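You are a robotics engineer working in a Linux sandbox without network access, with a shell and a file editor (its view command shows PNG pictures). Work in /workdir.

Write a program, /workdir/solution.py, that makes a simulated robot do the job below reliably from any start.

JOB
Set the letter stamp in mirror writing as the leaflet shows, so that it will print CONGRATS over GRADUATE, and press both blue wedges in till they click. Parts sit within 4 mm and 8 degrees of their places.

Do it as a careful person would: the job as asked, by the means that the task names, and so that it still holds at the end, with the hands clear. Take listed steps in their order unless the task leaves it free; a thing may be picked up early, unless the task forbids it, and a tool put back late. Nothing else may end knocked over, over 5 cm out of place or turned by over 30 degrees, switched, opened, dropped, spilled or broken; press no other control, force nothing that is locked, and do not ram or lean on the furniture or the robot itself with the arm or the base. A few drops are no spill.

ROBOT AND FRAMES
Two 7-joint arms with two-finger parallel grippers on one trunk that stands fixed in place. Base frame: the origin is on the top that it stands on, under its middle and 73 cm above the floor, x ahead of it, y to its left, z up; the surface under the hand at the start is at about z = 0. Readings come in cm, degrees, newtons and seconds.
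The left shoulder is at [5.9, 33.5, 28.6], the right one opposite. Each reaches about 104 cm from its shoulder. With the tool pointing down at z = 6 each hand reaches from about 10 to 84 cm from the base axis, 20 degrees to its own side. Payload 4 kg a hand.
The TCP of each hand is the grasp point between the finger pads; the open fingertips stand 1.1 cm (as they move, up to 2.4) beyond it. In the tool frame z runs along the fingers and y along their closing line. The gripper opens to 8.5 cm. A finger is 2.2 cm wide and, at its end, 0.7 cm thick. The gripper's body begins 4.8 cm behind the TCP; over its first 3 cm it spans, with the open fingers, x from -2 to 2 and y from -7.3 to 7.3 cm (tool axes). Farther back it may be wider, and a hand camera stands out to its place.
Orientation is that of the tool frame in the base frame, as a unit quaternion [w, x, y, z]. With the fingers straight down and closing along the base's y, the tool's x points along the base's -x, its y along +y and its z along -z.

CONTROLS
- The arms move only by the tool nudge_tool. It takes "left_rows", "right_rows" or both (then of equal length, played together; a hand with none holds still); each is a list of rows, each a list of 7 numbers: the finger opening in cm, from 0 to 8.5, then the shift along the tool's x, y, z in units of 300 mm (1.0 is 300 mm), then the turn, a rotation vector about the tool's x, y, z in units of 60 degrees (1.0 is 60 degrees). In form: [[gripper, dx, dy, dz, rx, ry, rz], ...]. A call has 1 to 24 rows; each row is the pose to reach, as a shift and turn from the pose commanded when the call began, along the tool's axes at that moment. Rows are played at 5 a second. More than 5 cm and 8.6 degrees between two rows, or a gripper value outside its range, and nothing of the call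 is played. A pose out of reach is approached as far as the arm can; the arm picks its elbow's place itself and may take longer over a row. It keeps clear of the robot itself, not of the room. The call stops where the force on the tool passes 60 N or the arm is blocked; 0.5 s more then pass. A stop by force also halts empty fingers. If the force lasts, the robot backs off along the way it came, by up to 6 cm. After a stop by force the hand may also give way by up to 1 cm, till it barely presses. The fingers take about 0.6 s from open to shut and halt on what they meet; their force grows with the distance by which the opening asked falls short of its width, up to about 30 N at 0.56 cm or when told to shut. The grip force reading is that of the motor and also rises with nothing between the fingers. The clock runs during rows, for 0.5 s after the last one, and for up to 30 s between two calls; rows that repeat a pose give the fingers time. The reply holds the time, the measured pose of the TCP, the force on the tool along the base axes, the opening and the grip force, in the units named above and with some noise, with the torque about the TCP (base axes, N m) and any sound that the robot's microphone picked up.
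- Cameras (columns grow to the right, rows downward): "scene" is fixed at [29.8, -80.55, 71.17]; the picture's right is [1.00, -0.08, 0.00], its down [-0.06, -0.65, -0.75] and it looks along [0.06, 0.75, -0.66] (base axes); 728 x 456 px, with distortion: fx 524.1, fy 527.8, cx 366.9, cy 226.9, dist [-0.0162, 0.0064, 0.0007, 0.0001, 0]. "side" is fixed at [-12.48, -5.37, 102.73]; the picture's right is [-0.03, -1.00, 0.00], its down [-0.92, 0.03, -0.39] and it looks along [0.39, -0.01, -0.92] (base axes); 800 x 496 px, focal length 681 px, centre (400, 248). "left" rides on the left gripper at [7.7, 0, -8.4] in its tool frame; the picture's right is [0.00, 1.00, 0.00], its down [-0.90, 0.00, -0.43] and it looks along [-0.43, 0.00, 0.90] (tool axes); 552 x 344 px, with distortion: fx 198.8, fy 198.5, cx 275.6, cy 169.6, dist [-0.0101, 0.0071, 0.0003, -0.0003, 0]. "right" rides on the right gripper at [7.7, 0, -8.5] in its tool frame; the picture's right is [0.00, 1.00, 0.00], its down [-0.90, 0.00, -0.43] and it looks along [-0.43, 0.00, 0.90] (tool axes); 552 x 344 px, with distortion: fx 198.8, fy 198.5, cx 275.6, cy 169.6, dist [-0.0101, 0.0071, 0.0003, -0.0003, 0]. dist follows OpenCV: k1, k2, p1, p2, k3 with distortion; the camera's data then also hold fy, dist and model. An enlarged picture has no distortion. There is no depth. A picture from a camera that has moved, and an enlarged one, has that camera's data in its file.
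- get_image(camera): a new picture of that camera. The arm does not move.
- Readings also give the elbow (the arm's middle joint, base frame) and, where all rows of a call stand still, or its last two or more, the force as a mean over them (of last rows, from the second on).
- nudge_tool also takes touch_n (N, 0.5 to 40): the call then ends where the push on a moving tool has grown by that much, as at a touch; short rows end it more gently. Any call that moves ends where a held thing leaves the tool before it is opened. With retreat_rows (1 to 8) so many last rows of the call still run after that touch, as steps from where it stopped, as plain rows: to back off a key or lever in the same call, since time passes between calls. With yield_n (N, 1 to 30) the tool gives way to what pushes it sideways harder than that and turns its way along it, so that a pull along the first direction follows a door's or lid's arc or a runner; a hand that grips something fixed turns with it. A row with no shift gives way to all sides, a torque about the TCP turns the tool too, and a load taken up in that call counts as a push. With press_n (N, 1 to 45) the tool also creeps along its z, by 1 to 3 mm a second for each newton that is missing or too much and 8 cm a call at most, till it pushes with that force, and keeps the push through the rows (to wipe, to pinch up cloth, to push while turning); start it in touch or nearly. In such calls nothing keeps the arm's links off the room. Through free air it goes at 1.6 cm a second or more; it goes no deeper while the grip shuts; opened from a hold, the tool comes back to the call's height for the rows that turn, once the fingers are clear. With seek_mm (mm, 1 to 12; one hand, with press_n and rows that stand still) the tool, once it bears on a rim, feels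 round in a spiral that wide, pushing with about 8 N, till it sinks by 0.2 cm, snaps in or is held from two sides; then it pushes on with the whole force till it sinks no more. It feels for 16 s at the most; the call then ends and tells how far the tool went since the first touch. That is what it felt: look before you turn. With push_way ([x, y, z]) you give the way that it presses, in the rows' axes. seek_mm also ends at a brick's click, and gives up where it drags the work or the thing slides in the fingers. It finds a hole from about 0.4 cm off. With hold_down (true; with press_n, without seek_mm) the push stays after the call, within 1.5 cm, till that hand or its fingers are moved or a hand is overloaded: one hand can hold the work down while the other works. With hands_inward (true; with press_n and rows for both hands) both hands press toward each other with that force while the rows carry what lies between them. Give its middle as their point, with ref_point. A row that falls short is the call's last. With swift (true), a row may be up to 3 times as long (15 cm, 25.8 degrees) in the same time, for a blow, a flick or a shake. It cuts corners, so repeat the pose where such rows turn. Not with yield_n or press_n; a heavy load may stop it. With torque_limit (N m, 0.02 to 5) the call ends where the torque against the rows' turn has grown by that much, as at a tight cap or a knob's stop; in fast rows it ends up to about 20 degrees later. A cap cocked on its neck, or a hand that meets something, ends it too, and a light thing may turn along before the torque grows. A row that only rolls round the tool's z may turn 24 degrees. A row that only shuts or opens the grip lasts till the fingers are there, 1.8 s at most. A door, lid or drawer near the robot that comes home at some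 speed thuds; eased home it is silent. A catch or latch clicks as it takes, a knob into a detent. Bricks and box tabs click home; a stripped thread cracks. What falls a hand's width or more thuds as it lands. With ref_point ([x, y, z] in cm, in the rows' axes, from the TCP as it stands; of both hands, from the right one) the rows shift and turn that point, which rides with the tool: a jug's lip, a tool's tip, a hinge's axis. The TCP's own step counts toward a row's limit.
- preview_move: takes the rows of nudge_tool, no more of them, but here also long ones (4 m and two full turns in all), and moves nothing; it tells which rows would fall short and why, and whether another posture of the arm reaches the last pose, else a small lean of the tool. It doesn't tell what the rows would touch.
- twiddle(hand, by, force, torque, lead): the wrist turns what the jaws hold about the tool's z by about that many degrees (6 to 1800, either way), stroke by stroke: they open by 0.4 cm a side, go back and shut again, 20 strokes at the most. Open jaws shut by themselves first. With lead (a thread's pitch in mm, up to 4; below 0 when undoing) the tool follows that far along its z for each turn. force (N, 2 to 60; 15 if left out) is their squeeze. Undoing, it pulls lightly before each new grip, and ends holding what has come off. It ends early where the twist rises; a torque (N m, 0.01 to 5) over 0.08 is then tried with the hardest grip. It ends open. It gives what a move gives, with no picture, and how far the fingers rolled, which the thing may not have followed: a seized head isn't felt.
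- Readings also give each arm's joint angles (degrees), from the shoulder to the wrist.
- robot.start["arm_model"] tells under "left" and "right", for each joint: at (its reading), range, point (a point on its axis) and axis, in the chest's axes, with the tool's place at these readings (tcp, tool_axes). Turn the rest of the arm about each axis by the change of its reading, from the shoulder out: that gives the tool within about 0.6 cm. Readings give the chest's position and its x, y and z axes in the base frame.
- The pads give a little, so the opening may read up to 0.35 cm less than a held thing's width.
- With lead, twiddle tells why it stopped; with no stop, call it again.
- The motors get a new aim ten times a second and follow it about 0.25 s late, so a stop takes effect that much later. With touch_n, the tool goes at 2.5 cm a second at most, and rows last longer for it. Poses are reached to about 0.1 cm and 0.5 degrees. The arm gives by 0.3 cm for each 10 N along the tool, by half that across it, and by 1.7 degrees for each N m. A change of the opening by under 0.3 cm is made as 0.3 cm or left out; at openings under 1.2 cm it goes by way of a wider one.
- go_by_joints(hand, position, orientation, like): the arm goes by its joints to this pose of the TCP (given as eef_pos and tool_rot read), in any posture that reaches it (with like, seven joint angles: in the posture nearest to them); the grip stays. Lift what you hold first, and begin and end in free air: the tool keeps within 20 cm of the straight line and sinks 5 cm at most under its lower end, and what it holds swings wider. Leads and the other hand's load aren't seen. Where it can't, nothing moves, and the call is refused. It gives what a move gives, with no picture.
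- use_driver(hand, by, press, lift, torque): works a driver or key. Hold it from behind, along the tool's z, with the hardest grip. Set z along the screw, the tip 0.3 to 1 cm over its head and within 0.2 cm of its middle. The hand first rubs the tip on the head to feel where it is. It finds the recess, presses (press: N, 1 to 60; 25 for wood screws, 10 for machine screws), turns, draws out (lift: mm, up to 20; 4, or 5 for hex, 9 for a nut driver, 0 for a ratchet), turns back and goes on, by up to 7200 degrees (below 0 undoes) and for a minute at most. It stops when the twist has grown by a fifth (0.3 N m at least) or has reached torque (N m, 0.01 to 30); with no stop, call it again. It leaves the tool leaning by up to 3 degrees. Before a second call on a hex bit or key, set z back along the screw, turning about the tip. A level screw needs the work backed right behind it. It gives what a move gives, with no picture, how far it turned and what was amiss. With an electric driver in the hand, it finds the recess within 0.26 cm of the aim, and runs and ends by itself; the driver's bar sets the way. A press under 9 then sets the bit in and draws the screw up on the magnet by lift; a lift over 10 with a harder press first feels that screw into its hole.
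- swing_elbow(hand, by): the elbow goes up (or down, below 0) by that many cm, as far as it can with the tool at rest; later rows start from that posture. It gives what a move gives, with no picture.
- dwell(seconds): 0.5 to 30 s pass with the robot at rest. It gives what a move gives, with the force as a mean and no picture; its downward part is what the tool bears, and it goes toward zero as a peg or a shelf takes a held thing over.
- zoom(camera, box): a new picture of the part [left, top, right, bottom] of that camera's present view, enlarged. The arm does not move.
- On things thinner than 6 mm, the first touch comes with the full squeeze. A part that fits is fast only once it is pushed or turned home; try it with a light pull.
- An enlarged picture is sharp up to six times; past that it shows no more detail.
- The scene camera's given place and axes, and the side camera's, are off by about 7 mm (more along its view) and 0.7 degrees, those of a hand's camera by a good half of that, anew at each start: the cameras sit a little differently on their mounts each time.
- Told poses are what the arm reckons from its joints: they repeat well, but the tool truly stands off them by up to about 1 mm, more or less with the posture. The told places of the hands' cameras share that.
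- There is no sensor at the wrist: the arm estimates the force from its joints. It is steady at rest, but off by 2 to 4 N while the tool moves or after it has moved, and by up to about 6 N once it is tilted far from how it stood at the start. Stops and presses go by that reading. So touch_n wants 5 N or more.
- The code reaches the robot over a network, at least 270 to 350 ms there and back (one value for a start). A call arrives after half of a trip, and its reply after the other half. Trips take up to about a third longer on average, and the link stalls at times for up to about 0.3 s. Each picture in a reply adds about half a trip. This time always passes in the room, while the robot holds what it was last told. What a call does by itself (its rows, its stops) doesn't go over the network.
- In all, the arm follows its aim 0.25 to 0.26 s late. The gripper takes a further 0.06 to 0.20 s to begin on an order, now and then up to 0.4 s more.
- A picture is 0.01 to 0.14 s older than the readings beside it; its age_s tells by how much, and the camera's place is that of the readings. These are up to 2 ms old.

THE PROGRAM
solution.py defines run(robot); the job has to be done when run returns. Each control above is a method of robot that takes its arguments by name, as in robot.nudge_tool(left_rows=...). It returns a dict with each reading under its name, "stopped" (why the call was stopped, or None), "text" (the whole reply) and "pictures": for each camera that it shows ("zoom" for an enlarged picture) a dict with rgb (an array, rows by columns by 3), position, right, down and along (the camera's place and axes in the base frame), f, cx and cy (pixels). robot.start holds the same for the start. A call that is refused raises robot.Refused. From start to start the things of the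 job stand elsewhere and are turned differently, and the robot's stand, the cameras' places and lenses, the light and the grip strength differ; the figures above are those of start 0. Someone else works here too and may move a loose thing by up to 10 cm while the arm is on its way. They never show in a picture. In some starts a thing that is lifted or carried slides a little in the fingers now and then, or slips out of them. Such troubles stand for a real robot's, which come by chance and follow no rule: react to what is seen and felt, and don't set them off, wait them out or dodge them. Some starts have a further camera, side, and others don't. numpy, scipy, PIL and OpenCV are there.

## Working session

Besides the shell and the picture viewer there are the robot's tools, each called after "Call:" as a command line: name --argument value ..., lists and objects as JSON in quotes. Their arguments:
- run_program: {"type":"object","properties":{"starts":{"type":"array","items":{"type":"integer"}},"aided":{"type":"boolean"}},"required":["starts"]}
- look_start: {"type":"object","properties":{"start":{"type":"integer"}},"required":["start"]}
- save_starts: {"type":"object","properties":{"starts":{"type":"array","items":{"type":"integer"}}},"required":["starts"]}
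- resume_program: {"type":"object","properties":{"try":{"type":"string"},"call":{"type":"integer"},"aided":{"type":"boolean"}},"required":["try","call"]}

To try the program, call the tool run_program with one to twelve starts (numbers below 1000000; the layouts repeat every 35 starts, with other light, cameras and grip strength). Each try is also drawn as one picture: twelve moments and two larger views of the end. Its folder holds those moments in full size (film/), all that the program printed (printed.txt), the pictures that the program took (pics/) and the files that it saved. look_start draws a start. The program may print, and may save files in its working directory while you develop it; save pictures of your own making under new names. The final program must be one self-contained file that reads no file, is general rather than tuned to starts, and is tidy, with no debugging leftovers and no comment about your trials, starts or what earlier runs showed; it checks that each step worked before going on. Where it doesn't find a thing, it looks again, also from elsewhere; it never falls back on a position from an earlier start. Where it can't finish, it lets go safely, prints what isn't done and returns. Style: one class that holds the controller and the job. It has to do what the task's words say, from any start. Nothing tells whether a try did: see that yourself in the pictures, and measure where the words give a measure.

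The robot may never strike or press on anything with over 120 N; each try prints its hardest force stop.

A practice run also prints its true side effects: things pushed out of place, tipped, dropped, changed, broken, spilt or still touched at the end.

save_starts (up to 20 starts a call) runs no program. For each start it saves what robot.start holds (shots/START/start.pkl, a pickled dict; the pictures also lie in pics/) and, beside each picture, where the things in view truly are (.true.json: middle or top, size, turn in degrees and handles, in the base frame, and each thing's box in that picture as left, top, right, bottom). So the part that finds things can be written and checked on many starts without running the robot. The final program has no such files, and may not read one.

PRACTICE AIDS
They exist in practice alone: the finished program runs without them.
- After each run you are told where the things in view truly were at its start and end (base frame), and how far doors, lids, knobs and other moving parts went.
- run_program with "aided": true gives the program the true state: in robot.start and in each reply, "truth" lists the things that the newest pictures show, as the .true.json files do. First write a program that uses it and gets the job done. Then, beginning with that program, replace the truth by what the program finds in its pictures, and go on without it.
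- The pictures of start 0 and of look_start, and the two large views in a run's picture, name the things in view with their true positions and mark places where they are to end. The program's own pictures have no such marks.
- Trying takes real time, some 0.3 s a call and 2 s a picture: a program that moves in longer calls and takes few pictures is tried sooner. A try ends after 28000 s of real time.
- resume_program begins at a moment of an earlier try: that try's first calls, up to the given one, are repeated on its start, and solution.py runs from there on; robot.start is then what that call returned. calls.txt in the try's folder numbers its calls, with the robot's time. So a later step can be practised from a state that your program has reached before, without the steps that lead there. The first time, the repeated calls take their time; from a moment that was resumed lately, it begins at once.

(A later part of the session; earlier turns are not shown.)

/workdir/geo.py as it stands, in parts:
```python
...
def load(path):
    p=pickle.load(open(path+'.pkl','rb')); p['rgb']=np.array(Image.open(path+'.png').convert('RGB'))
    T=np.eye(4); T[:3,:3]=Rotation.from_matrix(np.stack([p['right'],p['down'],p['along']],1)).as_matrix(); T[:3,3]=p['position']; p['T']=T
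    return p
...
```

Call:
run_program --starts '[175,177,178,179,180,181,182,183,199,205,209,211]' --aided false

```text
start 175: the program ran to its end; ended at 767 s after 446 calls; force stops 0; side effects: none; picture: runs/035_start175/film.png
truly, at the start (base frame, cm): stamp holder middle [34.7, 3.5, 1.2], turned -90.0 degrees; letter c tile middle [43.2, 20.7, 1.1], turned 89.0 degrees; letter o tile middle [43.1, 5.1, 1.2], turned -153.0 degrees; letter n tile middle [21.6, 12.2, 1.3], turned 92.0 degrees; letter g tile middle [38.2, -11.5, 1.3], turned -88.0 degrees; letter r tile middle [43.0, -27.8, 1.2], turned -69.0 degrees; letter a tile middle [26.9, -9.9, 1.3], turned -73.0 degrees; letter t tile middle [24.1, -22.9, 1.3], turned 24.0 degrees; letter s tile middle [21.8, -14.2, 1.3], turned -130.0 degrees; letter g tile middle [46.3, -19.2, 0.9], turned 31.0 degrees; letter r tile middle [25.8, -28.2, 1.3], turned 151.0 degrees; letter a tile middle [23.2, -3.1, 1.3], turned 160.0 degrees; letter d tile middle [26.3, 9.8, 1.3], turned 146.0 degrees; letter u tile middle [19.9, 15.8, 1.1], turned -83.0 degrees; letter a tile middle [23.4, 2.4, 1.3], turned 45.0 degrees; letter t tile middle [33.3, 30.8, 1.3], turned 47.0 degrees
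truly, at the end (base frame, cm): stamp holder middle [34.8, 3.4, 1.2], turned -90.0 degrees; letter c tile middle [37.0, -3.7, 2.2], turned -90.0 degrees; letter o tile middle [37.0, -1.9, 2.2], turned 90.0 degrees; letter n tile middle [37.0, -0.1, 2.2], turned 90.0 degrees; letter g tile middle [37.0, 1.7, 2.2], turned -90.0 degrees; letter r tile middle [32.5, -1.9, 2.2], turned -90.0 degrees; letter a tile middle [37.0, 5.3, 2.2], turned -90.0 degrees; letter t tile middle [37.0, 7.1, 2.2], turned -90.0 degrees; letter s tile middle [37.0, 8.9, 2.2], turned -90.0 degrees; letter g tile middle [32.5, -3.7, 2.2], turned -90.0 degrees; letter r tile middle [37.0, 3.5, 2.2], turned -90.0 degrees; letter a tile middle [32.5, 5.3, 2.2], turned -90.0 degrees; letter d tile middle [32.5, 1.7, 2.2], turned -90.0 degrees; letter u tile middle [32.5, 3.5, 2.2], turned -90.0 degrees; letter a tile middle [32.5, -0.1, 2.2], turned -90.0 degrees; letter t tile middle [32.5, 7.1, 2.2], turned -90.0 degrees
Trying again: the letter T is not where it was seen.
Both rows are set and locked.

start 177: the program ran to its end; ended at 918 s after 498 calls; force stops 0; side effects: none; picture: runs/035_start177/film.png
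truly, at the start (base frame, cm): stamp holder middle [38.8, 6.7, 1.1], turned 168.0 degrees; letter c tile middle [38.2, 32.1, 1.1], turned -168.0 degrees; letter o tile middle [30.5, 29.7, 1.3], turned -40.0 degrees; letter n tile middle [38.6, 27.2, 1.1], turned 73.0 degrees; letter g tile middle [40.6, -4.7, 0.9], turned -36.0 degrees; letter r tile middle [35.7, -22.1, 1.3], turned 151.0 degrees; letter a tile middle [14.7, -9.9, 1.1], turned -141.0 degrees; letter t tile middle [21.6, 2.1, 1.3], turned 89.0 degrees; letter s tile middle [27.1, -19.5, 1.3], turned 52.0 degrees; letter g tile middle [38.9, -13.8, 1.1], turned 28.0 degrees; letter r tile middle [21.6, -11.3, 1.3], turned 108.0 degrees; letter a tile middle [19.1, -1.9, 1.3], turned -171.0 degrees; letter d tile middle [14.9, 22.1, 1.1], turned 18.0 degrees; letter u tile middle [29.6, 41.3, 1.1], turned -47.0 degrees; letter a tile middle [37.1, 18.4, 1.3], turned -26.0 degrees; letter t tile middle [20.8, 19.2, 1.3], turned 77.0 degrees
truly, at the end (base frame, cm): stamp holder middle [38.8, 6.9, 1.1], turned 168.0 degrees; letter c tile middle [31.4, 6.2, 2.4], turned 168.0 degrees; letter o tile middle [33.2, 5.8, 2.3], turned 168.0 degrees; letter n tile middle [35.0, 5.5, 2.2], turned 168.0 degrees; letter g tile middle [32.4, 10.6, 2.3], turned 168.0 degrees; letter r tile middle [34.1, 10.2, 2.3], turned 168.0 degrees; letter a tile middle [41.2, 8.7, 2.0], turned 167.0 degrees; letter t tile middle [42.0, 3.9, 2.0], turned 168.0 degrees; letter s tile middle [43.8, 3.5, 1.9], turned 168.0 degrees; letter g tile middle [36.7, 5.1, 2.2], turned 168.0 degrees; letter r tile middle [38.5, 4.7, 2.1], turned 168.0 degrees; letter a tile middle [40.2, 4.3, 2.1], turned 168.0 degrees; letter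 d tile middle [37.6, 9.4, 2.2], turned 168.0 degrees; letter u tile middle [39.4, 9.1, 2.1], turned 167.0 degrees; letter a tile middle [35.9, 9.8, 2.2], turned 168.0 degrees; letter t tile middle [43.0, 8.3, 2.0], turned 168.0 degrees
Both rows are set and locked.

start 178: the program ran to its end; ended at 1119 s after 589 calls; force stops 0; side effects: none; picture: runs/035_start178/film.png
truly, at the start (base frame, cm): stamp holder middle [34.7, 3.5, 1.2], turned -90.0 degrees; letter c tile middle [19.3, 28.0, 0.9], turned 176.0 degrees; letter o tile middle [38.6, 25.4, 1.3], turned -121.0 degrees; letter n tile middle [42.6, 18.9, 1.3], turned -5.0 degrees; letter g tile middle [43.6, -5.5, 1.0], turned -171.0 degrees; letter r tile middle [43.9, -27.4, 1.1], turned -130.0 degrees; letter a tile middle [26.4, -12.8, 1.3], turned -1.0 degrees; letter t tile middle [27.2, -26.6, 1.3], turned -154.0 degrees; letter s tile middle [23.6, -5.2, 1.3], turned 128.0 degrees; letter g tile middle [39.8, -10.2, 1.3], turned 23.0 degrees; letter r tile middle [15.6, -8.6, 0.9], turned -117.0 degrees; letter a tile middle [8.8, -9.9, 0.9], turned 154.0 degrees; letter d tile middle [32.8, 35.8, 1.2], turned 157.0 degrees; letter u tile middle [21.3, 4.6, 1.3], turned 73.0 degrees; letter a tile middle [33.7, 18.6, 1.3], turned 136.0 degrees; letter t tile middle [21.7, 9.1, 1.3], turned 158.0 degrees
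truly, at the end (base frame, cm): stamp holder middle [34.8, 3.6, 1.2], turned -91.0 degrees; letter c tile middle [37.0, -3.6, 2.2], turned -91.0 degrees; letter o tile middle [37.0, -1.8, 2.2], turned 89.0 degrees; letter n tile middle [37.1, 0.0, 2.2], turned 89.0 degrees; letter g tile middle [32.5, -3.5, 2.2], turned -91.0 degrees; letter r tile middle [32.5, -1.7, 2.2], turned -91.0 degrees; letter a tile middle [32.5, 0.1, 2.2], turned -91.0 degrees; letter t tile middle [32.6, 7.3, 2.2], turned -90.0 degrees; letter s tile middle [37.1, 9.1, 2.2], turned 90.0 degrees; letter g tile middle [37.0, 1.8, 2.2], turned -91.0 degrees; letter r tile middle [37.1, 3.6, 2.2], turned -90.0 degrees; letter a tile middle [32.6, 5.5, 2.2], turned -91.0 degrees; letter d tile middle [32.5, 1.9, 2.2], turned -91.0 degrees; letter u tile middle [32.6, 3.7, 2.2], turned -91.0 degrees; letter a tile middle [37.1, 5.5, 2.2], turned -90.0 degrees; letter t tile middle [37.1, 7.3, 2.2], turned -91.0 degrees
Trying again: the letter S was not caught between the fingers.
Trying again: the wedge beside GRADUATE did not click.
Both rows are set and locked.

start 179: the program ran to its end; ended at 878 s after 494 calls; force stops 0; side effects: none; picture: runs/035_start179/film.png
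truly, at the start (base frame, cm): stamp holder middle [34.7, -1.5, 1.2], turned -90.0 degrees; letter c tile middle [42.0, 23.2, 1.3], turned 130.0 degrees; letter o tile middle [44.4, -2.2, 0.9], turned 65.0 degrees; letter n tile middle [43.2, 30.9, 1.1], turned 152.0 degrees; letter g tile middle [43.9, -32.3, 1.1], turned 143.0 degrees; letter r tile middle [36.3, -18.6, 1.3], turned -72.0 degrees; letter a tile middle [30.4, -23.3, 1.3], turned -87.0 degrees; letter t tile middle [28.3, -31.3, 1.3], turned 156.0 degrees; letter s tile middle [6.7, -12.5, 0.9], turned 161.0 degrees; letter g tile middle [44.2, -20.7, 0.9], turned 174.0 degrees; letter r tile middle [27.8, -15.9, 1.3], turned 92.0 degrees; letter a tile middle [18.8, -29.8, 0.9], turned -103.0 degrees; letter d tile middle [24.1, 6.8, 1.3], turned -133.0 degrees; letter u tile middle [40.8, 17.4, 1.3], turned 151.0 degrees; letter a tile middle [28.1, 21.8, 1.3], turned -87.0 degrees; letter t tile middle [22.0, 18.7, 1.3], turned -173.0 degrees
truly, at the end (base frame, cm): stamp holder middle [34.6, -1.6, 1.2], turned -90.0 degrees; letter c tile middle [36.9, -8.7, 2.2], turned -90.0 degrees; letter o tile middle [36.9, -6.9, 2.2], turned 90.0 degrees; letter n tile middle [36.9, -5.1, 2.2], turned 90.0 degrees; letter g tile middle [32.4, -8.8, 2.2], turned -90.0 degrees; letter r tile middle [36.9, -1.5, 2.2], turned -90.0 degrees; letter a tile middle [36.9, 0.3, 2.2], turned -90.0 degrees; letter t tile middle [32.3, 2.1, 2.2], turned -91.0 degrees; letter s tile middle [36.9, 3.9, 2.2], turned 90.0 degrees; letter g tile middle [36.9, -3.3, 2.2], turned -90.0 degrees; letter r tile middle [32.4, -7.0, 2.2], turned -90.0 degrees; letter a tile middle [32.4, 0.3, 2.2], turned -90.0 degrees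; letter d tile middle [32.4, -3.3, 2.2], turned -90.0 degrees; letter u tile middle [32.4, -1.5, 2.2], turned -90.0 degrees; letter a tile middle [32.4, -5.2, 2.2], turned -90.0 degrees; letter t tile middle [36.9, 2.1, 2.2], turned -90.0 degrees
Trying again: the letter C did not get to its place.
Both rows are set and locked.

start 180: the program ran to its end; ended at 1057 s after 592 calls; force stops 0; side effects: none; picture: runs/035_start180/film.png
truly, at the start (base frame, cm): stamp holder middle [29.7, 8.5, 1.2], turned -90.0 degrees; letter c tile middle [37.2, 27.3, 1.3], turned 144.0 degrees; letter o tile middle [38.5, 19.8, 1.1], turned 54.0 degrees; letter n tile middle [26.5, 30.0, 1.3], turned 1.0 degrees; letter g tile middle [35.0, -29.4, 0.9], turned 98.0 degrees; letter r tile middle [41.0, -12.0, 0.9], turned -85.0 degrees; letter a tile middle [18.2, -16.3, 1.3], turned 112.0 degrees; letter t tile middle [-0.1, -9.7, 0.9], turned -3.0 degrees; letter s tile middle [15.3, 2.0, 1.2], turned 77.0 degrees; letter g tile middle [42.1, -0.3, 0.9], turned 40.0 degrees; letter r tile middle [22.0, 0.0, 1.3], turned -123.0 degrees; letter a tile middle [13.7, -9.1, 0.9], turned 23.0 degrees; letter d tile middle [24.6, 35.2, 1.3], turned 50.0 degrees; letter u tile middle [33.9, 34.1, 1.3], turned -128.0 degrees; letter a tile middle [33.1, 27.4, 1.3], turned -164.0 degrees; letter t tile middle [17.5, 18.5, 1.3], turned -66.0 degrees
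truly, at the end (base frame, cm): stamp holder middle [30.0, 8.6, 1.2], turned -90.0 degrees; letter c tile middle [32.2, 1.5, 2.2], turned -90.0 degrees; letter o tile middle [32.2, 3.3, 2.2], turned -90.0 degrees; letter n tile middle [32.2, 5.2, 2.2], turned 90.0 degrees; letter g tile middle [32.3, 7.0, 2.2], turned -90.0 degrees; letter r tile middle [27.7, 3.3, 2.2], turned -90.0 degrees; letter a tile middle [27.8, 10.5, 2.2], turned -90.0 degrees; letter t tile middle [27.8, 12.3, 2.2], turned -90.0 degrees; letter s tile middle [32.2, 14.3, 2.2], turned 90.0 degrees; letter g tile middle [27.7, 1.5, 2.2], turned -90.0 degrees; letter r tile middle [32.2, 8.8, 2.2], turned -90.0 degrees; letter a tile middle [27.7, 5.1, 2.2], turned -90.0 degrees; letter d tile middle [27.7, 6.9, 2.2], turned -90.0 degrees; letter u tile middle [27.8, 8.7, 2.2], turned -90.0 degrees; letter a tile middle [32.3, 10.6, 2.2], turned -90.0 degrees; letter t tile middle [32.3, 12.4, 2.2], turned -90.0 degrees
Both rows are set and locked.

start 181: the program ran to its end; ended at 896 s after 499 calls; force stops 0; side effects: none; picture: runs/035_start181/film.png
truly, at the start (base frame, cm): stamp holder middle [39.0, 19.1, 1.1], turned 14.0 degrees; letter c tile middle [29.3, 43.3, 1.3], turned -136.0 degrees; letter o tile middle [37.5, 36.7, 1.3], turned 21.0 degrees; letter n tile middle [30.4, 50.1, 1.3], turned -13.0 degrees; letter g tile middle [35.2, -14.1, 1.1], turned -7.0 degrees; letter r tile middle [43.4, -3.7, 0.9], turned 84.0 degrees; letter a tile middle [16.5, -0.4, 1.3], turned 6.0 degrees; letter t tile middle [20.2, -5.5, 1.3], turned 21.0 degrees; letter s tile middle [23.8, -10.8, 1.3], turned -79.0 degrees; letter g tile middle [40.4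, -13.6, 0.9], turned -174.0 degrees; letter r tile middle [15.8, 4.0, 1.3], turned 38.0 degrees; letter a tile middle [19.0, 10.9, 1.3], turned 145.0 degrees; letter d tile middle [26.8, 51.9, 0.9], turned -174.0 degrees; letter u tile middle [34.7, 43.0, 1.3], turned 162.0 degrees; letter a tile middle [19.3, 23.8, 1.3], turned 173.0 degrees; letter t tile middle [15.3, 34.4, 1.2], turned -67.0 degrees
truly, at the end (base frame, cm): stamp holder middle [39.2, 19.0, 1.1], turned 16.0 degrees; letter c tile middle [45.4, 23.0, 1.9], turned 16.0 degrees; letter o tile middle [43.7, 22.5, 1.9], turned 16.0 degrees; letter n tile middle [42.0, 22.0, 2.0], turned 16.0 degrees; letter g tile middle [40.2, 21.6, 2.1], turned 16.0 degrees; letter r tile middle [44.9, 18.3, 1.9], turned 16.0 degrees; letter a tile middle [36.8, 20.6, 2.2], turned 16.0 degrees; letter t tile middle [35.1, 20.1, 2.2], turned 16.0 degrees; letter s tile middle [33.3, 19.7, 2.3], turned 16.0 degrees; letter g tile middle [46.7, 18.7, 1.8], turned 16.0 degrees; letter r tile middle [38.5, 21.1, 2.1], turned 16.0 degrees; letter a tile middle [43.2, 17.7, 2.0], turned 16.0 degrees; letter d tile middle [41.5, 17.3, 2.0], turned 16.0 degrees; letter u tile middle [39.7, 16.8, 2.1], turned 16.0 degrees; letter a tile middle [38.0, 16.3, 2.1], turned 16.0 degrees; letter t tile middle [36.3, 15.8, 2.2], turned 16.0 degrees
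Both rows are set and locked.

start 182: the program ran to its end; ended at 1321 s after 672 calls; force stops 0; side effects: none; picture: runs/035_start182/film.png
truly, at the start (base frame, cm): stamp holder middle [40.0, 10.9, 1.2], turned 5.0 degrees; letter c tile middle [23.1, 9.7, 1.3], turned 137.0 degrees; letter o tile middle [22.0, 30.6, 1.3], turned -71.0 degrees; letter n tile middle [44.2, 25.0, 0.9], turned -148.0 degrees; letter g tile middle [36.6, 0.2, 1.3], turned -71.0 degrees; letter r tile middle [43.7, -1.7, 1.0], turned -170.0 degrees; letter a tile middle [27.1, 3.6, 1.3], turned -26.0 degrees; letter t tile middle [12.8, -4.6, 0.9], turned 163.0 degrees; letter s tile middle [25.9, -8.6, 1.3], turned -66.0 degrees; letter g tile middle [46.0, -19.5, 0.9], turned -105.0 degrees; letter r tile middle [20.2, 5.1, 1.2], turned -40.0 degrees; letter a tile middle [29.0, -15.3, 1.3], turned 83.0 degrees; letter d tile middle [39.1, 35.1, 1.3], turned -179.0 degrees; letter u tile middle [25.7, 20.3, 1.3], turned 80.0 degrees; letter a tile middle [36.0, 22.6, 1.3], turned -108.0 degrees; letter t tile middle [26.2, 13.9, 1.3], turned 91.0 degrees
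truly, at the end (base frame, cm): stamp holder middle [40.1, 10.7, 1.2], turned 5.0 degrees; letter c tile middle [47.0, 13.5, 2.2], turned 5.0 degrees; letter o tile middle [45.2, 13.4, 2.2], turned -175.0 degrees; letter n tile middle [43.4, 13.2, 2.2], turned -175.0 degrees; letter g tile middle [41.6, 13.1, 2.2], turned 5.0 degrees; letter r tile middle [39.9, 12.9, 2.2], turned 5.0 degrees; letter a tile middle [38.1, 12.8, 2.2], turned 5.0 degrees; letter t tile middle [36.3, 12.6, 2.2], turned 4.0 degrees; letter s tile middle [34.3, 12.5, 2.2], turned 4.0 degrees; letter g tile middle [47.4, 9.1, 2.2], turned 5.0 degrees; letter r tile middle [45.6, 8.9, 2.2], turned 5.0 degrees; letter a tile middle [43.8, 8.7, 2.2], turned 5.0 degrees; letter d tile middle [42.0, 8.6, 2.2], turned 6.0 degrees; letter u tile middle [40.2, 8.4, 2.2], turned 5.0 degrees; letter a tile middle [38.4, 8.3, 2.2], turned 6.0 degrees; letter t tile middle [36.5, 8.2, 2.2], turned 5.0 degrees
Trying again: the letter C did not get to its place.
Trying again: the letter C did not get to its place.
Trying again: the letter R did not get to its place.
Trying again: the letter G did not get to its place.
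Both rows are set and locked.

start 183: the program ran to its end; ended at 772 s after 439 calls; force stops 0; side effects: none; picture: runs/035_start183/film.png
truly, at the start (base frame, cm): stamp holder middle [28.9, 16.5, 1.2], turned -167.0 degrees; letter c tile middle [37.9, 39.7, 1.3], turned 164.0 degrees; letter o tile middle [32.2, 40.4, 1.3], turned 83.0 degrees; letter n tile middle [33.7, 27.1, 1.3], turned -132.0 degrees; letter g tile middle [36.5, 0.6, 1.3], turned -176.0 degrees; letter r tile middle [45.7, -5.6, 0.9], turned 56.0 degrees; letter a tile middle [15.1, -4.0, 0.9], turned -127.0 degrees; letter t tile middle [25.2, -3.9, 1.3], turned 153.0 degrees; letter s tile middle [26.5, -18.1, 1.3], turned 159.0 degrees; letter g tile middle [44.1, -18.4, 0.9], turned -88.0 degrees; letter r tile middle [19.0, -8.6, 0.9], turned -109.0 degrees; letter a tile middle [27.6, 6.7, 1.3], turned 139.0 degrees; letter d tile middle [40.2, 43.8, 1.3], turned 169.0 degrees; letter u tile middle [31.0, 34.8, 1.3], turned -42.0 degrees; letter a tile middle [38.3, 28.5, 1.3], turned -146.0 degrees; letter t tile middle [24.3, 39.0, 1.3], turned 142.0 degrees
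truly, at the end (base frame, cm): stamp holder middle [28.9, 16.5, 1.2], turned -167.0 degrees; letter c tile middle [22.5, 12.7, 2.2], turned -167.0 degrees; letter o tile middle [24.3, 13.1, 2.2], turned 13.0 degrees; letter n tile middle [26.0, 13.5, 2.2], turned -167.0 degrees; letter g tile middle [27.8, 13.9, 2.2], turned -167.0 degrees; letter r tile middle [23.2, 17.5, 2.2], turned -167.0 degrees; letter a tile middle [25.0, 17.9, 2.2], turned -167.0 degrees; letter t tile middle [33.0, 15.2, 2.2], turned -166.0 degrees; letter s tile middle [34.8, 15.6, 2.2], turned -166.0 degrees; letter g tile middle [21.5, 17.1, 2.2], turned -167.0 degrees; letter r tile middle [29.5, 14.4, 2.2], turned -167.0 degrees; letter a tile middle [31.3, 14.8, 2.2], turned -166.0 degrees; letter d tile middle [26.7, 18.3, 2.2], turned -167.0 degrees; letter u tile middle [28.5, 18.8, 2.2], turned -167.0 degrees; letter a tile middle [30.2, 19.2, 2.2], turned -167.0 degrees; letter t tile middle [32.0, 19.6, 2.2], turned -167.0 degrees
Trying again: the letter T did not get to its place.
Both rows are set and locked.

start 199: the program ran to its end; ended at 951 s after 526 calls; force stops 0; side effects: none; picture: runs/035_start199/film.png
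truly, at the start (base frame, cm): stamp holder middle [25.2, -16.8, 1.2], turned 159.0 degrees; letter c tile middle [36.1, 9.4, 1.3], turned 40.0 degrees; letter o tile middle [41.9, -19.1, 1.3], turned -125.0 degrees; letter n tile middle [39.9, 16.4, 1.1], turned 180.0 degrees; letter g tile middle [49.1, -24.7, 0.9], turned -29.0 degrees; letter r tile middle [37.9, -33.1, 1.3], turned -12.0 degrees; letter a tile middle [16.3, -28.2, 0.9], turned 152.0 degrees; letter t tile middle [10.3, -39.5, 0.9], turned -169.0 degrees; letter s tile middle [22.3, -27.9, 1.3], turned -80.0 degrees; letter g tile middle [45.1, -35.7, 0.9], turned 87.0 degrees; letter r tile middle [21.3, -40.3, 1.3], turned 95.0 degrees; letter a tile middle [25.5, -36.5, 1.3], turned 42.0 degrees; letter d tile middle [42.7, -13.2, 1.3], turned 108.0 degrees; letter u tile middle [22.9, 8.1, 1.3], turned -171.0 degrees; letter a tile middle [43.7, -5.9, 1.1], turned -93.0 degrees; letter t tile middle [27.0, 8.8, 1.3], turned -145.0 degrees
truly, at the end (base frame, cm): stamp holder middle [25.1, -16.9, 1.2], turned 159.0 degrees; letter c tile middle [17.6, -16.5, 2.2], turned 159.0 degrees; letter o tile middle [19.3, -17.1, 2.2], turned -21.0 degrees; letter n tile middle [21.0, -17.8, 2.2], turned 159.0 degrees; letter g tile middle [22.7, -18.4, 2.2], turned 159.0 degrees; letter r tile middle [20.9, -12.9, 2.2], turned 159.0 degrees; letter a tile middle [26.1, -19.7, 2.2], turned 159.0 degrees; letter t tile middle [29.3, -16.2, 2.2], turned 159.0 degrees; letter s tile middle [29.4, -21.0, 2.2], turned -21.0 degrees; letter g tile middle [19.3, -12.3, 2.2], turned 159.0 degrees; letter r tile middle [24.4, -19.1, 2.2], turned 159.0 degrees; letter a tile middle [27.7, -15.5, 2.2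], turned 159.0 degrees; letter d tile middle [24.3, -14.2, 2.2], turned 159.0 degrees; letter u tile middle [26.0, -14.9, 2.2], turned 159.0 degrees; letter a tile middle [22.6, -13.6, 2.2], turned 159.0 degrees; letter t tile middle [27.8, -20.3, 2.2], turned 159.0 degrees
Trying again: the letter G is not where it was seen.
Both rows are set and locked.

start 205: the program ran to its end; ended at 772 s after 446 calls; force stops 0; side effects: none; picture: runs/035_start205/film.png
truly, at the start (base frame, cm): stamp holder middle [29.7, -1.5, 1.2], turned -90.0 degrees; letter c tile middle [18.9, -1.8, 1.3], turned -79.0 degrees; letter o tile middle [37.4, 15.2, 1.3], turned 35.0 degrees; letter n tile middle [15.0, 9.6, 1.1], turned 9.0 degrees; letter g tile middle [30.6, -28.9, 1.3], turned 83.0 degrees; letter r tile middle [38.5, -28.3, 1.1], turned -44.0 degrees; letter a tile middle [20.0, -8.5, 1.3], turned -111.0 degrees; letter t tile middle [15.4, -16.2, 1.2], turned -131.0 degrees; letter s tile middle [22.4, -24.3, 1.3], turned 113.0 degrees; letter g tile middle [43.2, -10.1, 0.9], turned -106.0 degrees; letter r tile middle [9.9, -13.4, 0.9], turned 180.0 degrees; letter a tile middle [26.5, -17.9, 1.3], turned -104.0 degrees; letter d tile middle [28.1, 29.1, 1.3], turned 15.0 degrees; letter u tile middle [14.7, 24.6, 1.1], turned 96.0 degrees; letter a tile middle [38.3, 0.1, 1.1], turned 117.0 degrees; letter t tile middle [19.4, 1.8, 1.3], turned 108.0 degrees
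truly, at the end (base frame, cm): stamp holder middle [29.5, -1.6, 1.2], turned -90.0 degrees; letter c tile middle [31.8, -8.7, 2.2], turned -90.0 degrees; letter o tile middle [31.8, -6.9, 2.2], turned -90.0 degrees; letter n tile middle [31.7, -5.1, 2.2], turned 90.0 degrees; letter g tile middle [27.2, -8.7, 2.2], turned -90.0 degrees; letter r tile middle [31.8, -1.5, 2.2], turned -90.0 degrees; letter a tile middle [31.8, 0.3, 2.2], turned -90.0 degrees; letter t tile middle [27.2, 2.1, 2.2], turned -90.0 degrees; letter s tile middle [31.8, 3.9, 2.2], turned 90.0 degrees; letter g tile middle [31.8, -3.3, 2.2], turned -90.0 degrees; letter r tile middle [27.2, -6.9, 2.2], turned -90.0 degrees; letter a tile middle [27.2, -5.1, 2.2], turned -90.0 degrees; letter d tile middle [27.2, -3.3, 2.2], turned -90.0 degrees; letter u tile middle [27.2, -1.5, 2.2], turned -90.0 degrees; letter a tile middle [27.2, 0.3, 2.2], turned -90.0 degrees; letter t tile middle [31.8, 2.1, 2.2], turned -90.0 degrees
Both rows are set and locked.

start 209: the program ran to its end; ended at 1141 s after 611 calls; force stops 0; side effects: none; picture: runs/035_start209/film.png
truly, at the start (base frame, cm): stamp holder middle [30.1, 7.4, 1.2], turned -21.0 degrees; letter c tile middle [33.3, 22.7, 1.3], turned 143.0 degrees; letter o tile middle [43.3, 24.8, 1.1], turned -60.0 degrees; letter n tile middle [36.1, 28.1, 1.3], turned -137.0 degrees; letter g tile middle [45.2, -5.9, 0.9], turned 172.0 degrees; letter r tile middle [43.3, -16.1, 1.1], turned -71.0 degrees; letter a tile middle [20.3, -4.6, 1.2], turned 162.0 degrees; letter t tile middle [28.1, -21.5, 1.3], turned -161.0 degrees; letter s tile middle [31.4, -26.5, 1.3], turned -24.0 degrees; letter g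 tile middle [40.1, -8.1, 1.3], turned -7.0 degrees; letter r tile middle [21.3, -20.2, 1.3], turned 92.0 degrees; letter a tile middle [17.1, -25.3, 0.9], turned 89.0 degrees; letter d tile middle [20.8, 18.7, 1.3], turned -143.0 degrees; letter u tile middle [37.8, 33.9, 1.3], turned -65.0 degrees; letter a tile middle [29.5, 28.4, 1.3], turned 48.0 degrees; letter t tile middle [43.2, 31.9, 1.2], turned 50.0 degrees
truly, at the end (base frame, cm): stamp holder middle [30.2, 7.1, 1.2], turned -21.0 degrees; letter c tile middle [37.7, 6.6, 2.2], turned -21.0 degrees; letter o tile middle [36.0, 7.3, 2.2], turned 159.0 degrees; letter n tile middle [34.3, 8.0, 2.2], turned 159.0 degrees; letter g tile middle [36.1, 2.4, 2.2], turned -21.0 degrees; letter r tile middle [34.4, 3.1, 2.2], turned -21.0 degrees; letter a tile middle [27.7, 5.7, 2.2], turned -21.0 degrees; letter t tile middle [27.6, 10.6, 2.2], turned -21.0 degrees; letter s tile middle [25.9, 11.2, 2.2], turned -21.0 degrees; letter g tile middle [32.6, 8.6, 2.2], turned -21.0 degrees; letter r tile middle [31.0, 9.2, 2.2], turned -21.0 degrees; letter a tile middle [32.7, 3.7, 2.2], turned -21.0 degrees; letter d tile middle [31.0, 4.4, 2.2], turned -21.0 degrees; letter u tile middle [29.3, 5.0, 2.2], turned -21.0 degrees; letter a tile middle [29.3, 9.9, 2.2], turned -21.0 degrees; letter t tile middle [26.0, 6.4, 2.2], turned -21.0 degrees
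Trying again: the letter N did not get to its place.
Trying again: the letter S did not get to its place.
Trying again: a wedge was not caught between the fingers.
Trying again: a wedge is not in its place.
Both rows are set and locked.

start 211: the program ran to its end; ended at 1107 s after 592 calls; force stops 0; side effects: none; picture: runs/035_start211/film.png
truly, at the start (base frame, cm): stamp holder middle [29.7, 3.5, 1.2], turned -90.0 degrees; letter c tile middle [38.5, -0.3, 1.1], turned -99.0 degrees; letter o tile middle [38.5, 5.3, 1.1], turned 135.0 degrees; letter n tile middle [15.8, 19.9, 1.3], turned 69.0 degrees; letter g tile middle [39.6, -21.6, 0.9], turned -75.0 degrees; letter r tile middle [32.5, -27.0, 1.3], turned -101.0 degrees; letter a tile middle [15.9, -13.5, 1.3], turned -93.0 degrees; letter t tile middle [8.6, -25.1, 0.9], turned -90.0 degrees; letter s tile middle [5.3, -8.8, 0.9], turned -121.0 degrees; letter g tile middle [31.5, -19.7, 1.3], turned -75.0 degrees; letter r tile middle [27.1, -20.7, 1.3], turned 93.0 degrees; letter a tile middle [20.2, -4.1, 1.3], turned -66.0 degrees; letter d tile middle [37.6, 36.6, 0.9], turned 89.0 degrees; letter u tile middle [19.3, 3.7, 1.3], turned -73.0 degrees; letter a tile middle [38.8, 23.2, 1.1], turned 129.0 degrees; letter t tile middle [18.7, 29.2, 1.3], turned -35.0 degrees
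truly, at the end (base frame, cm): stamp holder middle [29.8, 3.5, 1.2], turned -90.0 degrees; letter c tile middle [32.1, -3.6, 2.2], turned -90.0 degrees; letter o tile middle [32.1, -1.8, 2.2], turned 90.0 degrees; letter n tile middle [32.1, 0.0, 2.2], turned 90.0 degrees; letter g tile middle [32.1, 1.8, 2.2], turned -90.0 degrees; letter r tile middle [32.0, 3.6, 2.2], turned -90.0 degrees; letter a tile middle [27.6, 0.0, 2.2], turned -90.0 degrees; letter t tile middle [27.6, 7.2, 2.2], turned -90.0 degrees; letter s tile middle [32.1, 9.0, 2.2], turned 90.0 degrees; letter g tile middle [27.5, -3.6, 2.2], turned -90.0 degrees; letter r tile middle [27.6, -1.8, 2.2], turned -90.0 degrees; letter a tile middle [32.0, 5.4, 2.2], turned -89.0 degrees; letter d tile middle [27.6, 1.8, 2.2], turned -90.0 degrees; letter u tile middle [27.6, 3.6, 2.2], turned -90.0 degrees; letter a tile middle [27.6, 5.4, 2.2], turned -90.0 degrees; letter t tile middle [32.1, 7.2, 2.2], turned -89.0 degrees
Trying again: the letter D did not get to its place.
Trying again: a wedge did not get to its place.
Both rows are set and locked.
```

```bash
cd /workdir; python - <<'E'
import glob,cv2,numpy as np
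ims=[]
for R in sorted(glob.glob('runs/035_start*')):
    fs=sorted(glob.glob(R+'/pics/*_zoom.png'),key=lambda f:int(f.split('/')[-1].split('_')[0]))
    for f in fs[::-1]:
        im=cv2.imread(f); break
    im=cv2.resize(im,(520,324),interpolation=cv2.INTER_AREA); cv2.putText(im,R[-3:],(4,20),0,0.7,(0,255,255),2); ims.append(im)
cv2.imwrite('v/a.png',np.vstack([np.hstack(ims[i:i+3]) for i in range(0,12,3)]))
fs=sorted(glob.glob('runs/035_start178/pics/*_zoom.png'),key=lambda f:int(f.split('/')[-1].split('_')[0]))
calls=[l.split() for l in open('runs/035_start178/calls.txt') if l.split()[-1]=='zoom']
ims=[]
for f,c in list(zip(fs,calls))[-30:]:
    im=cv2.resize(cv2.imread(f),(320,200),interpolation=cv2.INTER_AREA); cv2.putText(im,c[0]+' '+c[1],(4,16),0,0.55,(0,255,255),2); ims.append(im)
cv2.imwrite('v/b.png',np.vstack([np.hstack(ims[i:i+5]) for i in range(0,30,5)]))
E
cmp solution.py runs/035_start211/solution.py && echo same
```

```text
same
```

View /workdir/v/a.png

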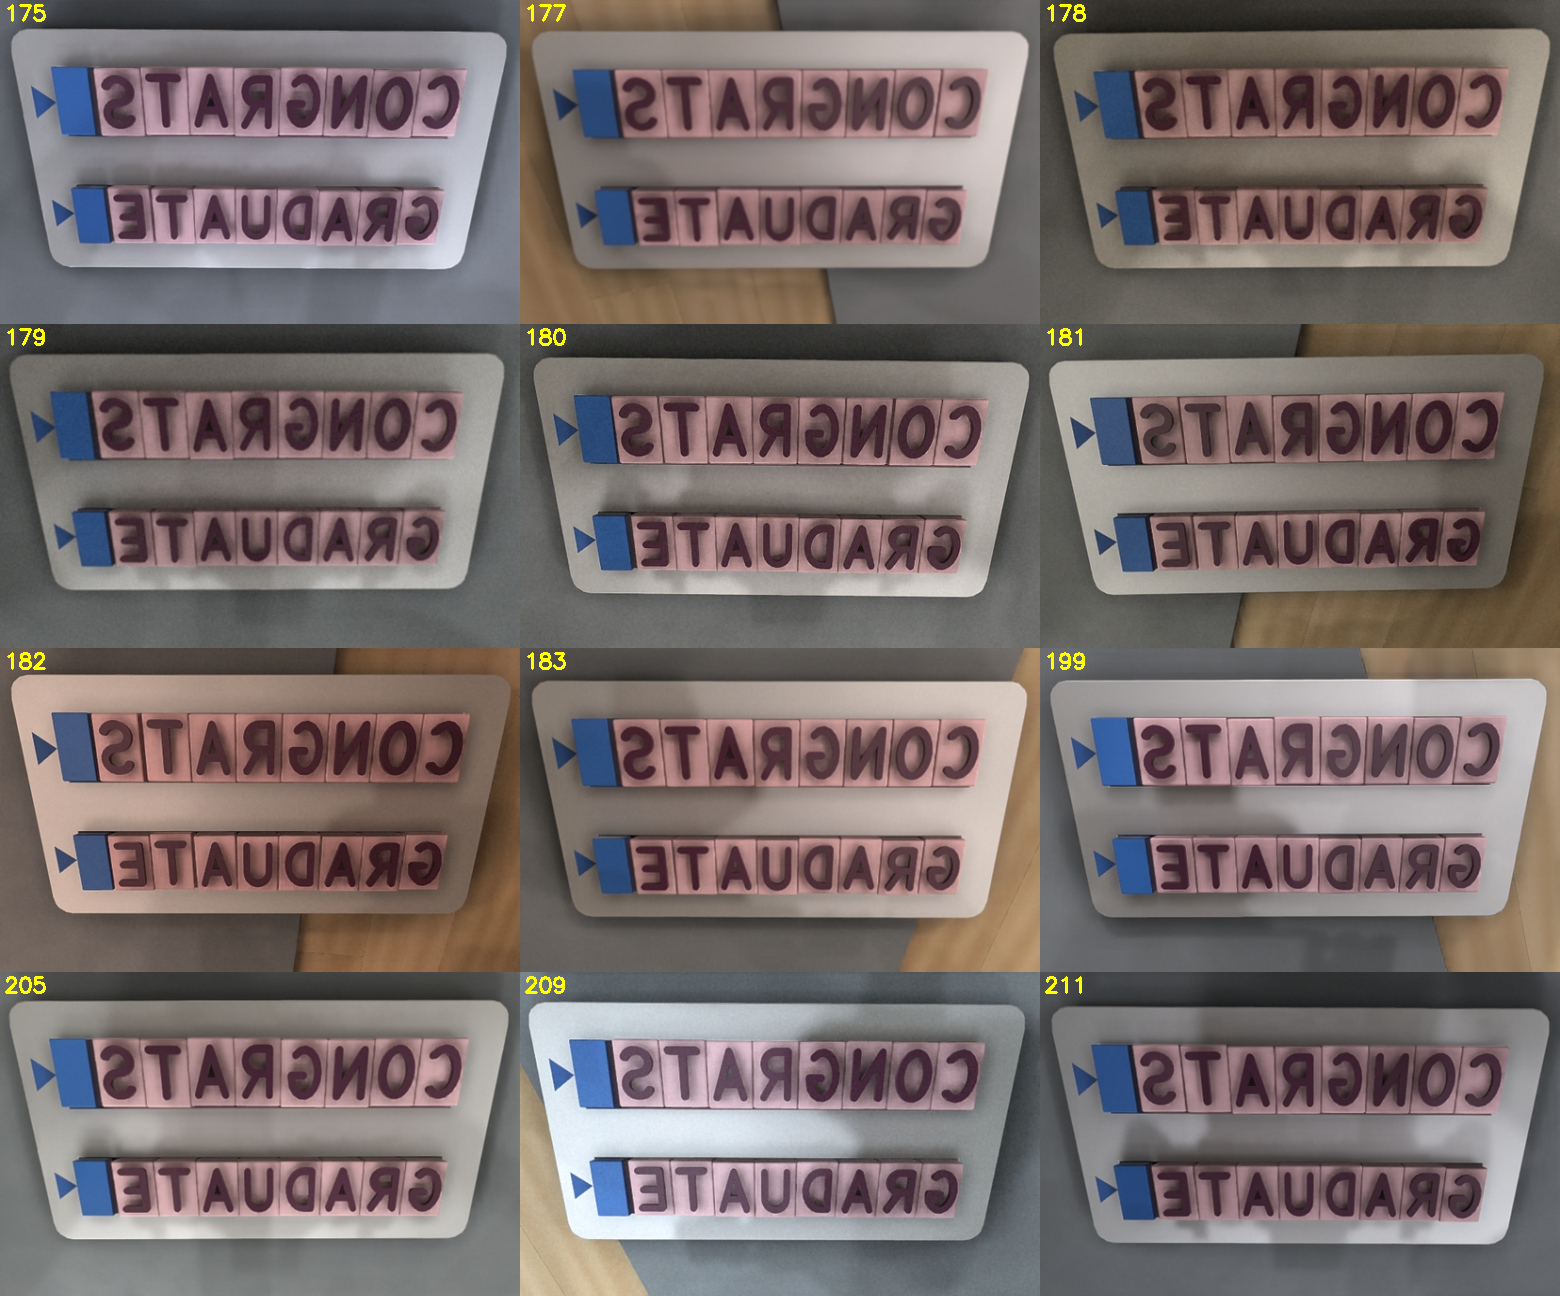

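View /workdir/v/b.png

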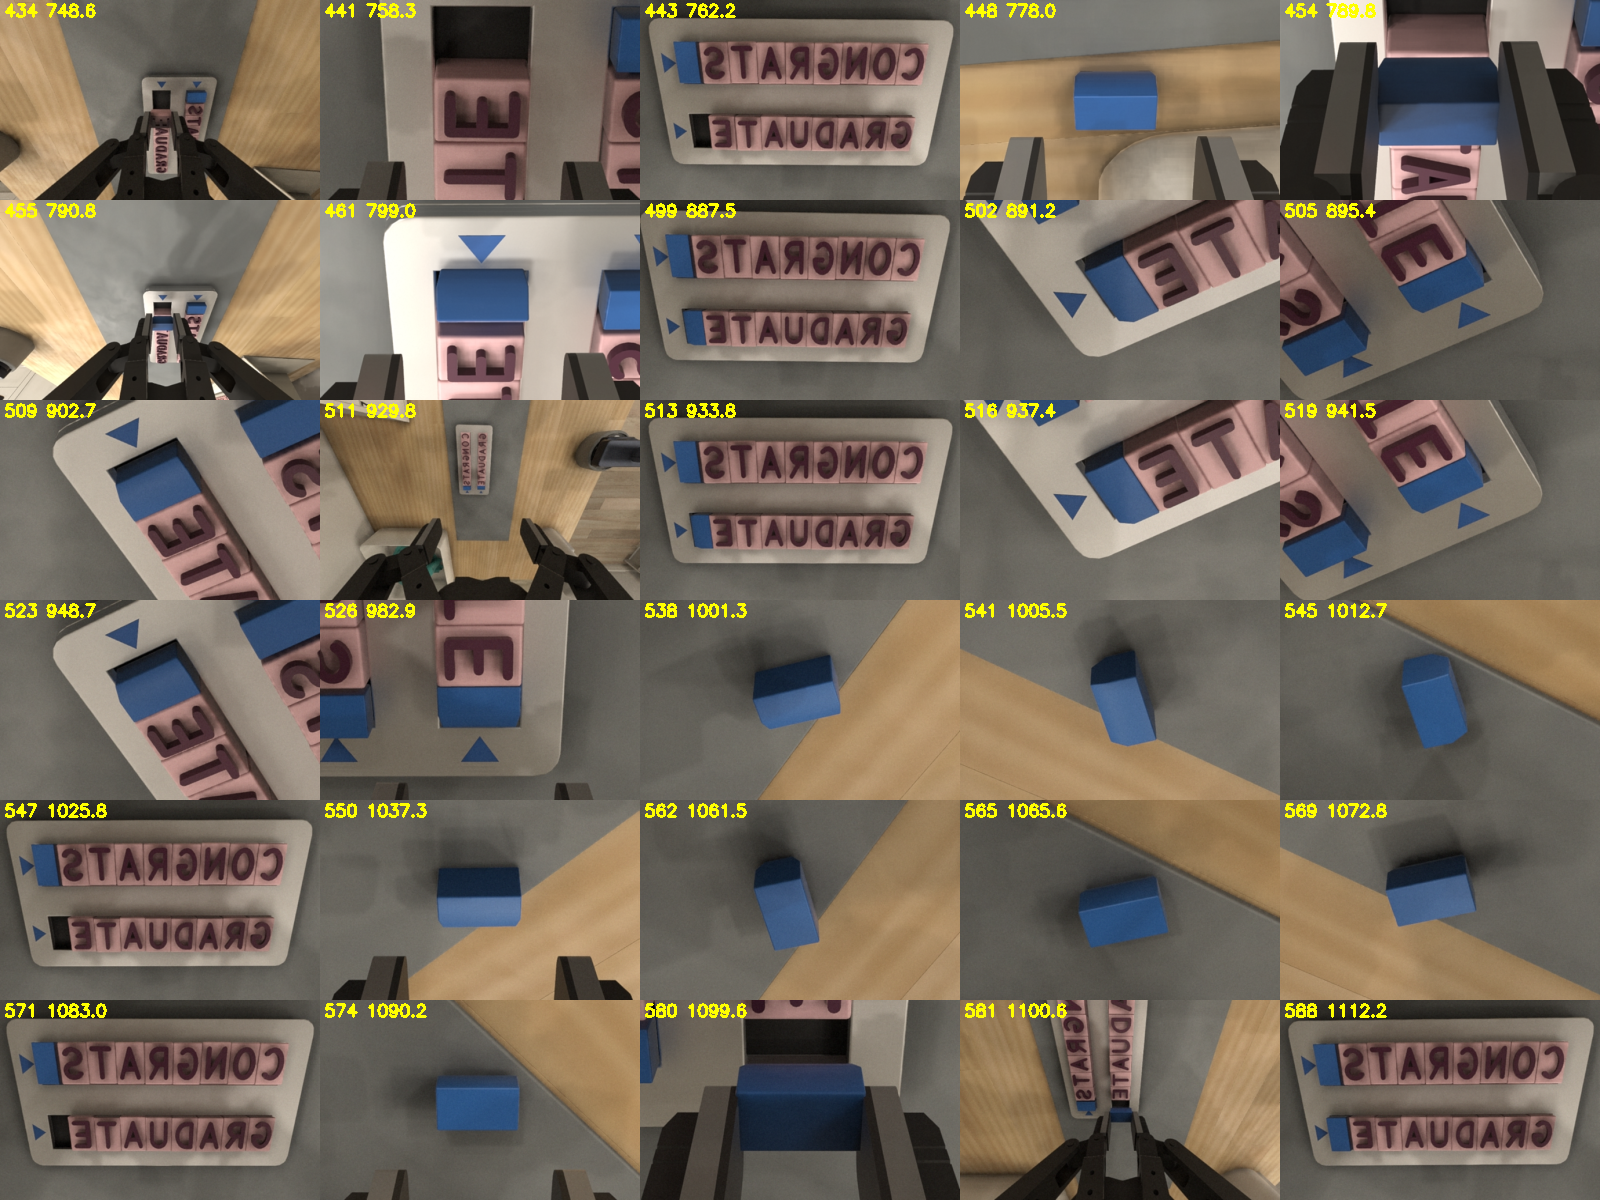

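```bash
cd /workdir && python - <<'E'
import glob,cv2,json,numpy as np
rows=[]
for n in (179,182,183,209,211):
    R='runs/035_start%d'%n
    fs=sorted(glob.glob(R+'/pics/*_zoom.png'),key=lambda f:int(f.split('/')[-1].split('_')[0]))
    allc=[l.split() for l in open(R+'/calls.txt') if l.split() and l.split()[0].isdigit()]
    calls=[c for c in allc if c[-1]=='zoom']; meta=[json.load(open(f[:-3]+'json')) for f in fs]
    for k in range(45,len(fs)-2):
        # an inspection followed by a wide overlook marks a recovery
        if meta[k+1]['f']<215 and meta[k+1]['position'][2]>34 and 300<meta[k]['f']<620 and meta[k]['position'][2]<30:
            ims=[]
            for j in (k-2,k-1,k,k+1,k+2):
                im=cv2.resize(cv2.imread(fs[j]),(208,130),interpolation=cv2.INTER_AREA); cv2.putText(im,'%d %s'%(n,calls[j][0]),(3,13),0,0.45,(0,255,255),1); ims.append(im)
            rows.append(np.hstack(ims))
            a,b=int(calls[k-1][0]),int(calls[k][0]); print(n,a,b,''.join(c[-1][0] for c in allc if a<int(c[0])<b))
cv2.imwrite('v/a.png',np.vstack(rows))
E
grep -c "" solution.py; awk 'length>120' solution.py | wc -l
```

```text
182 125 134 nnnnnnnn
182 432 441 nnnnnnnn
183 202 211 nnnnnnnn
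209 141 150 nnnnnnnn
209 260 269 nnnnnnnn
209 294 301 nnnnnn
211 518 527 nnnnnnnn
1381
0
```

View /workdir/v/a.png

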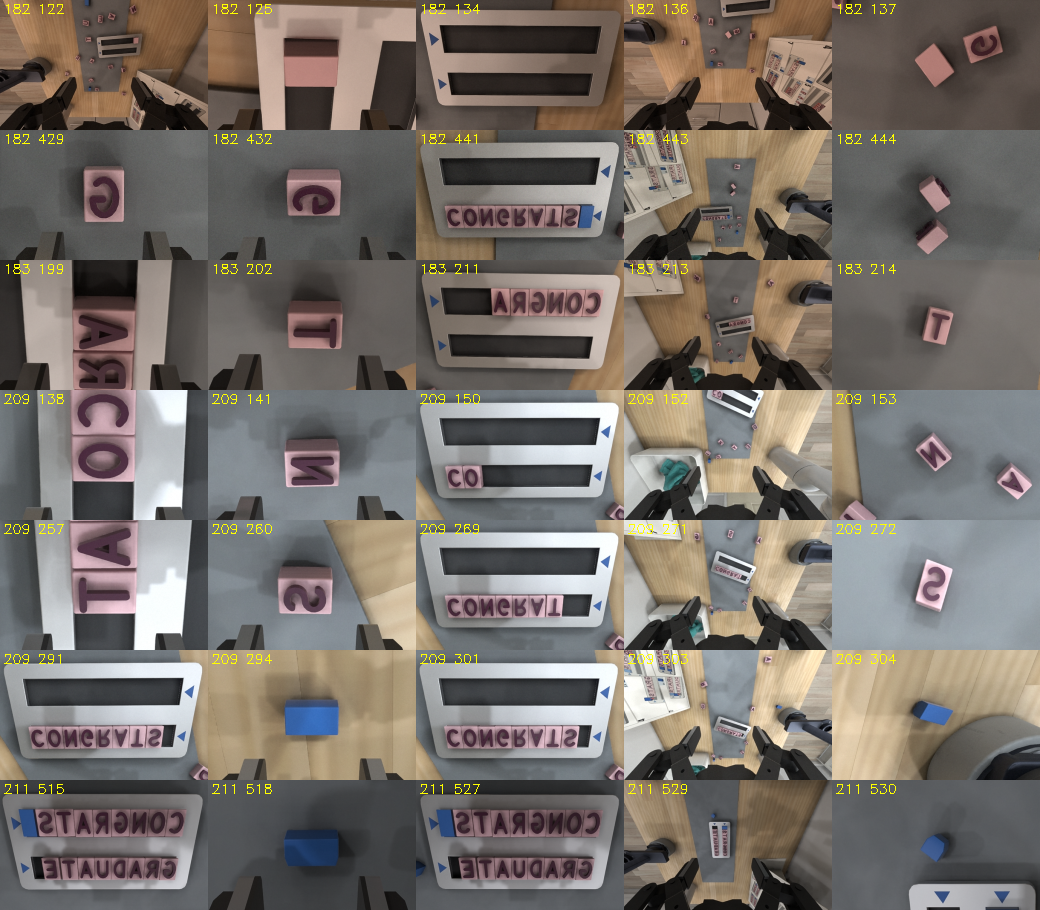

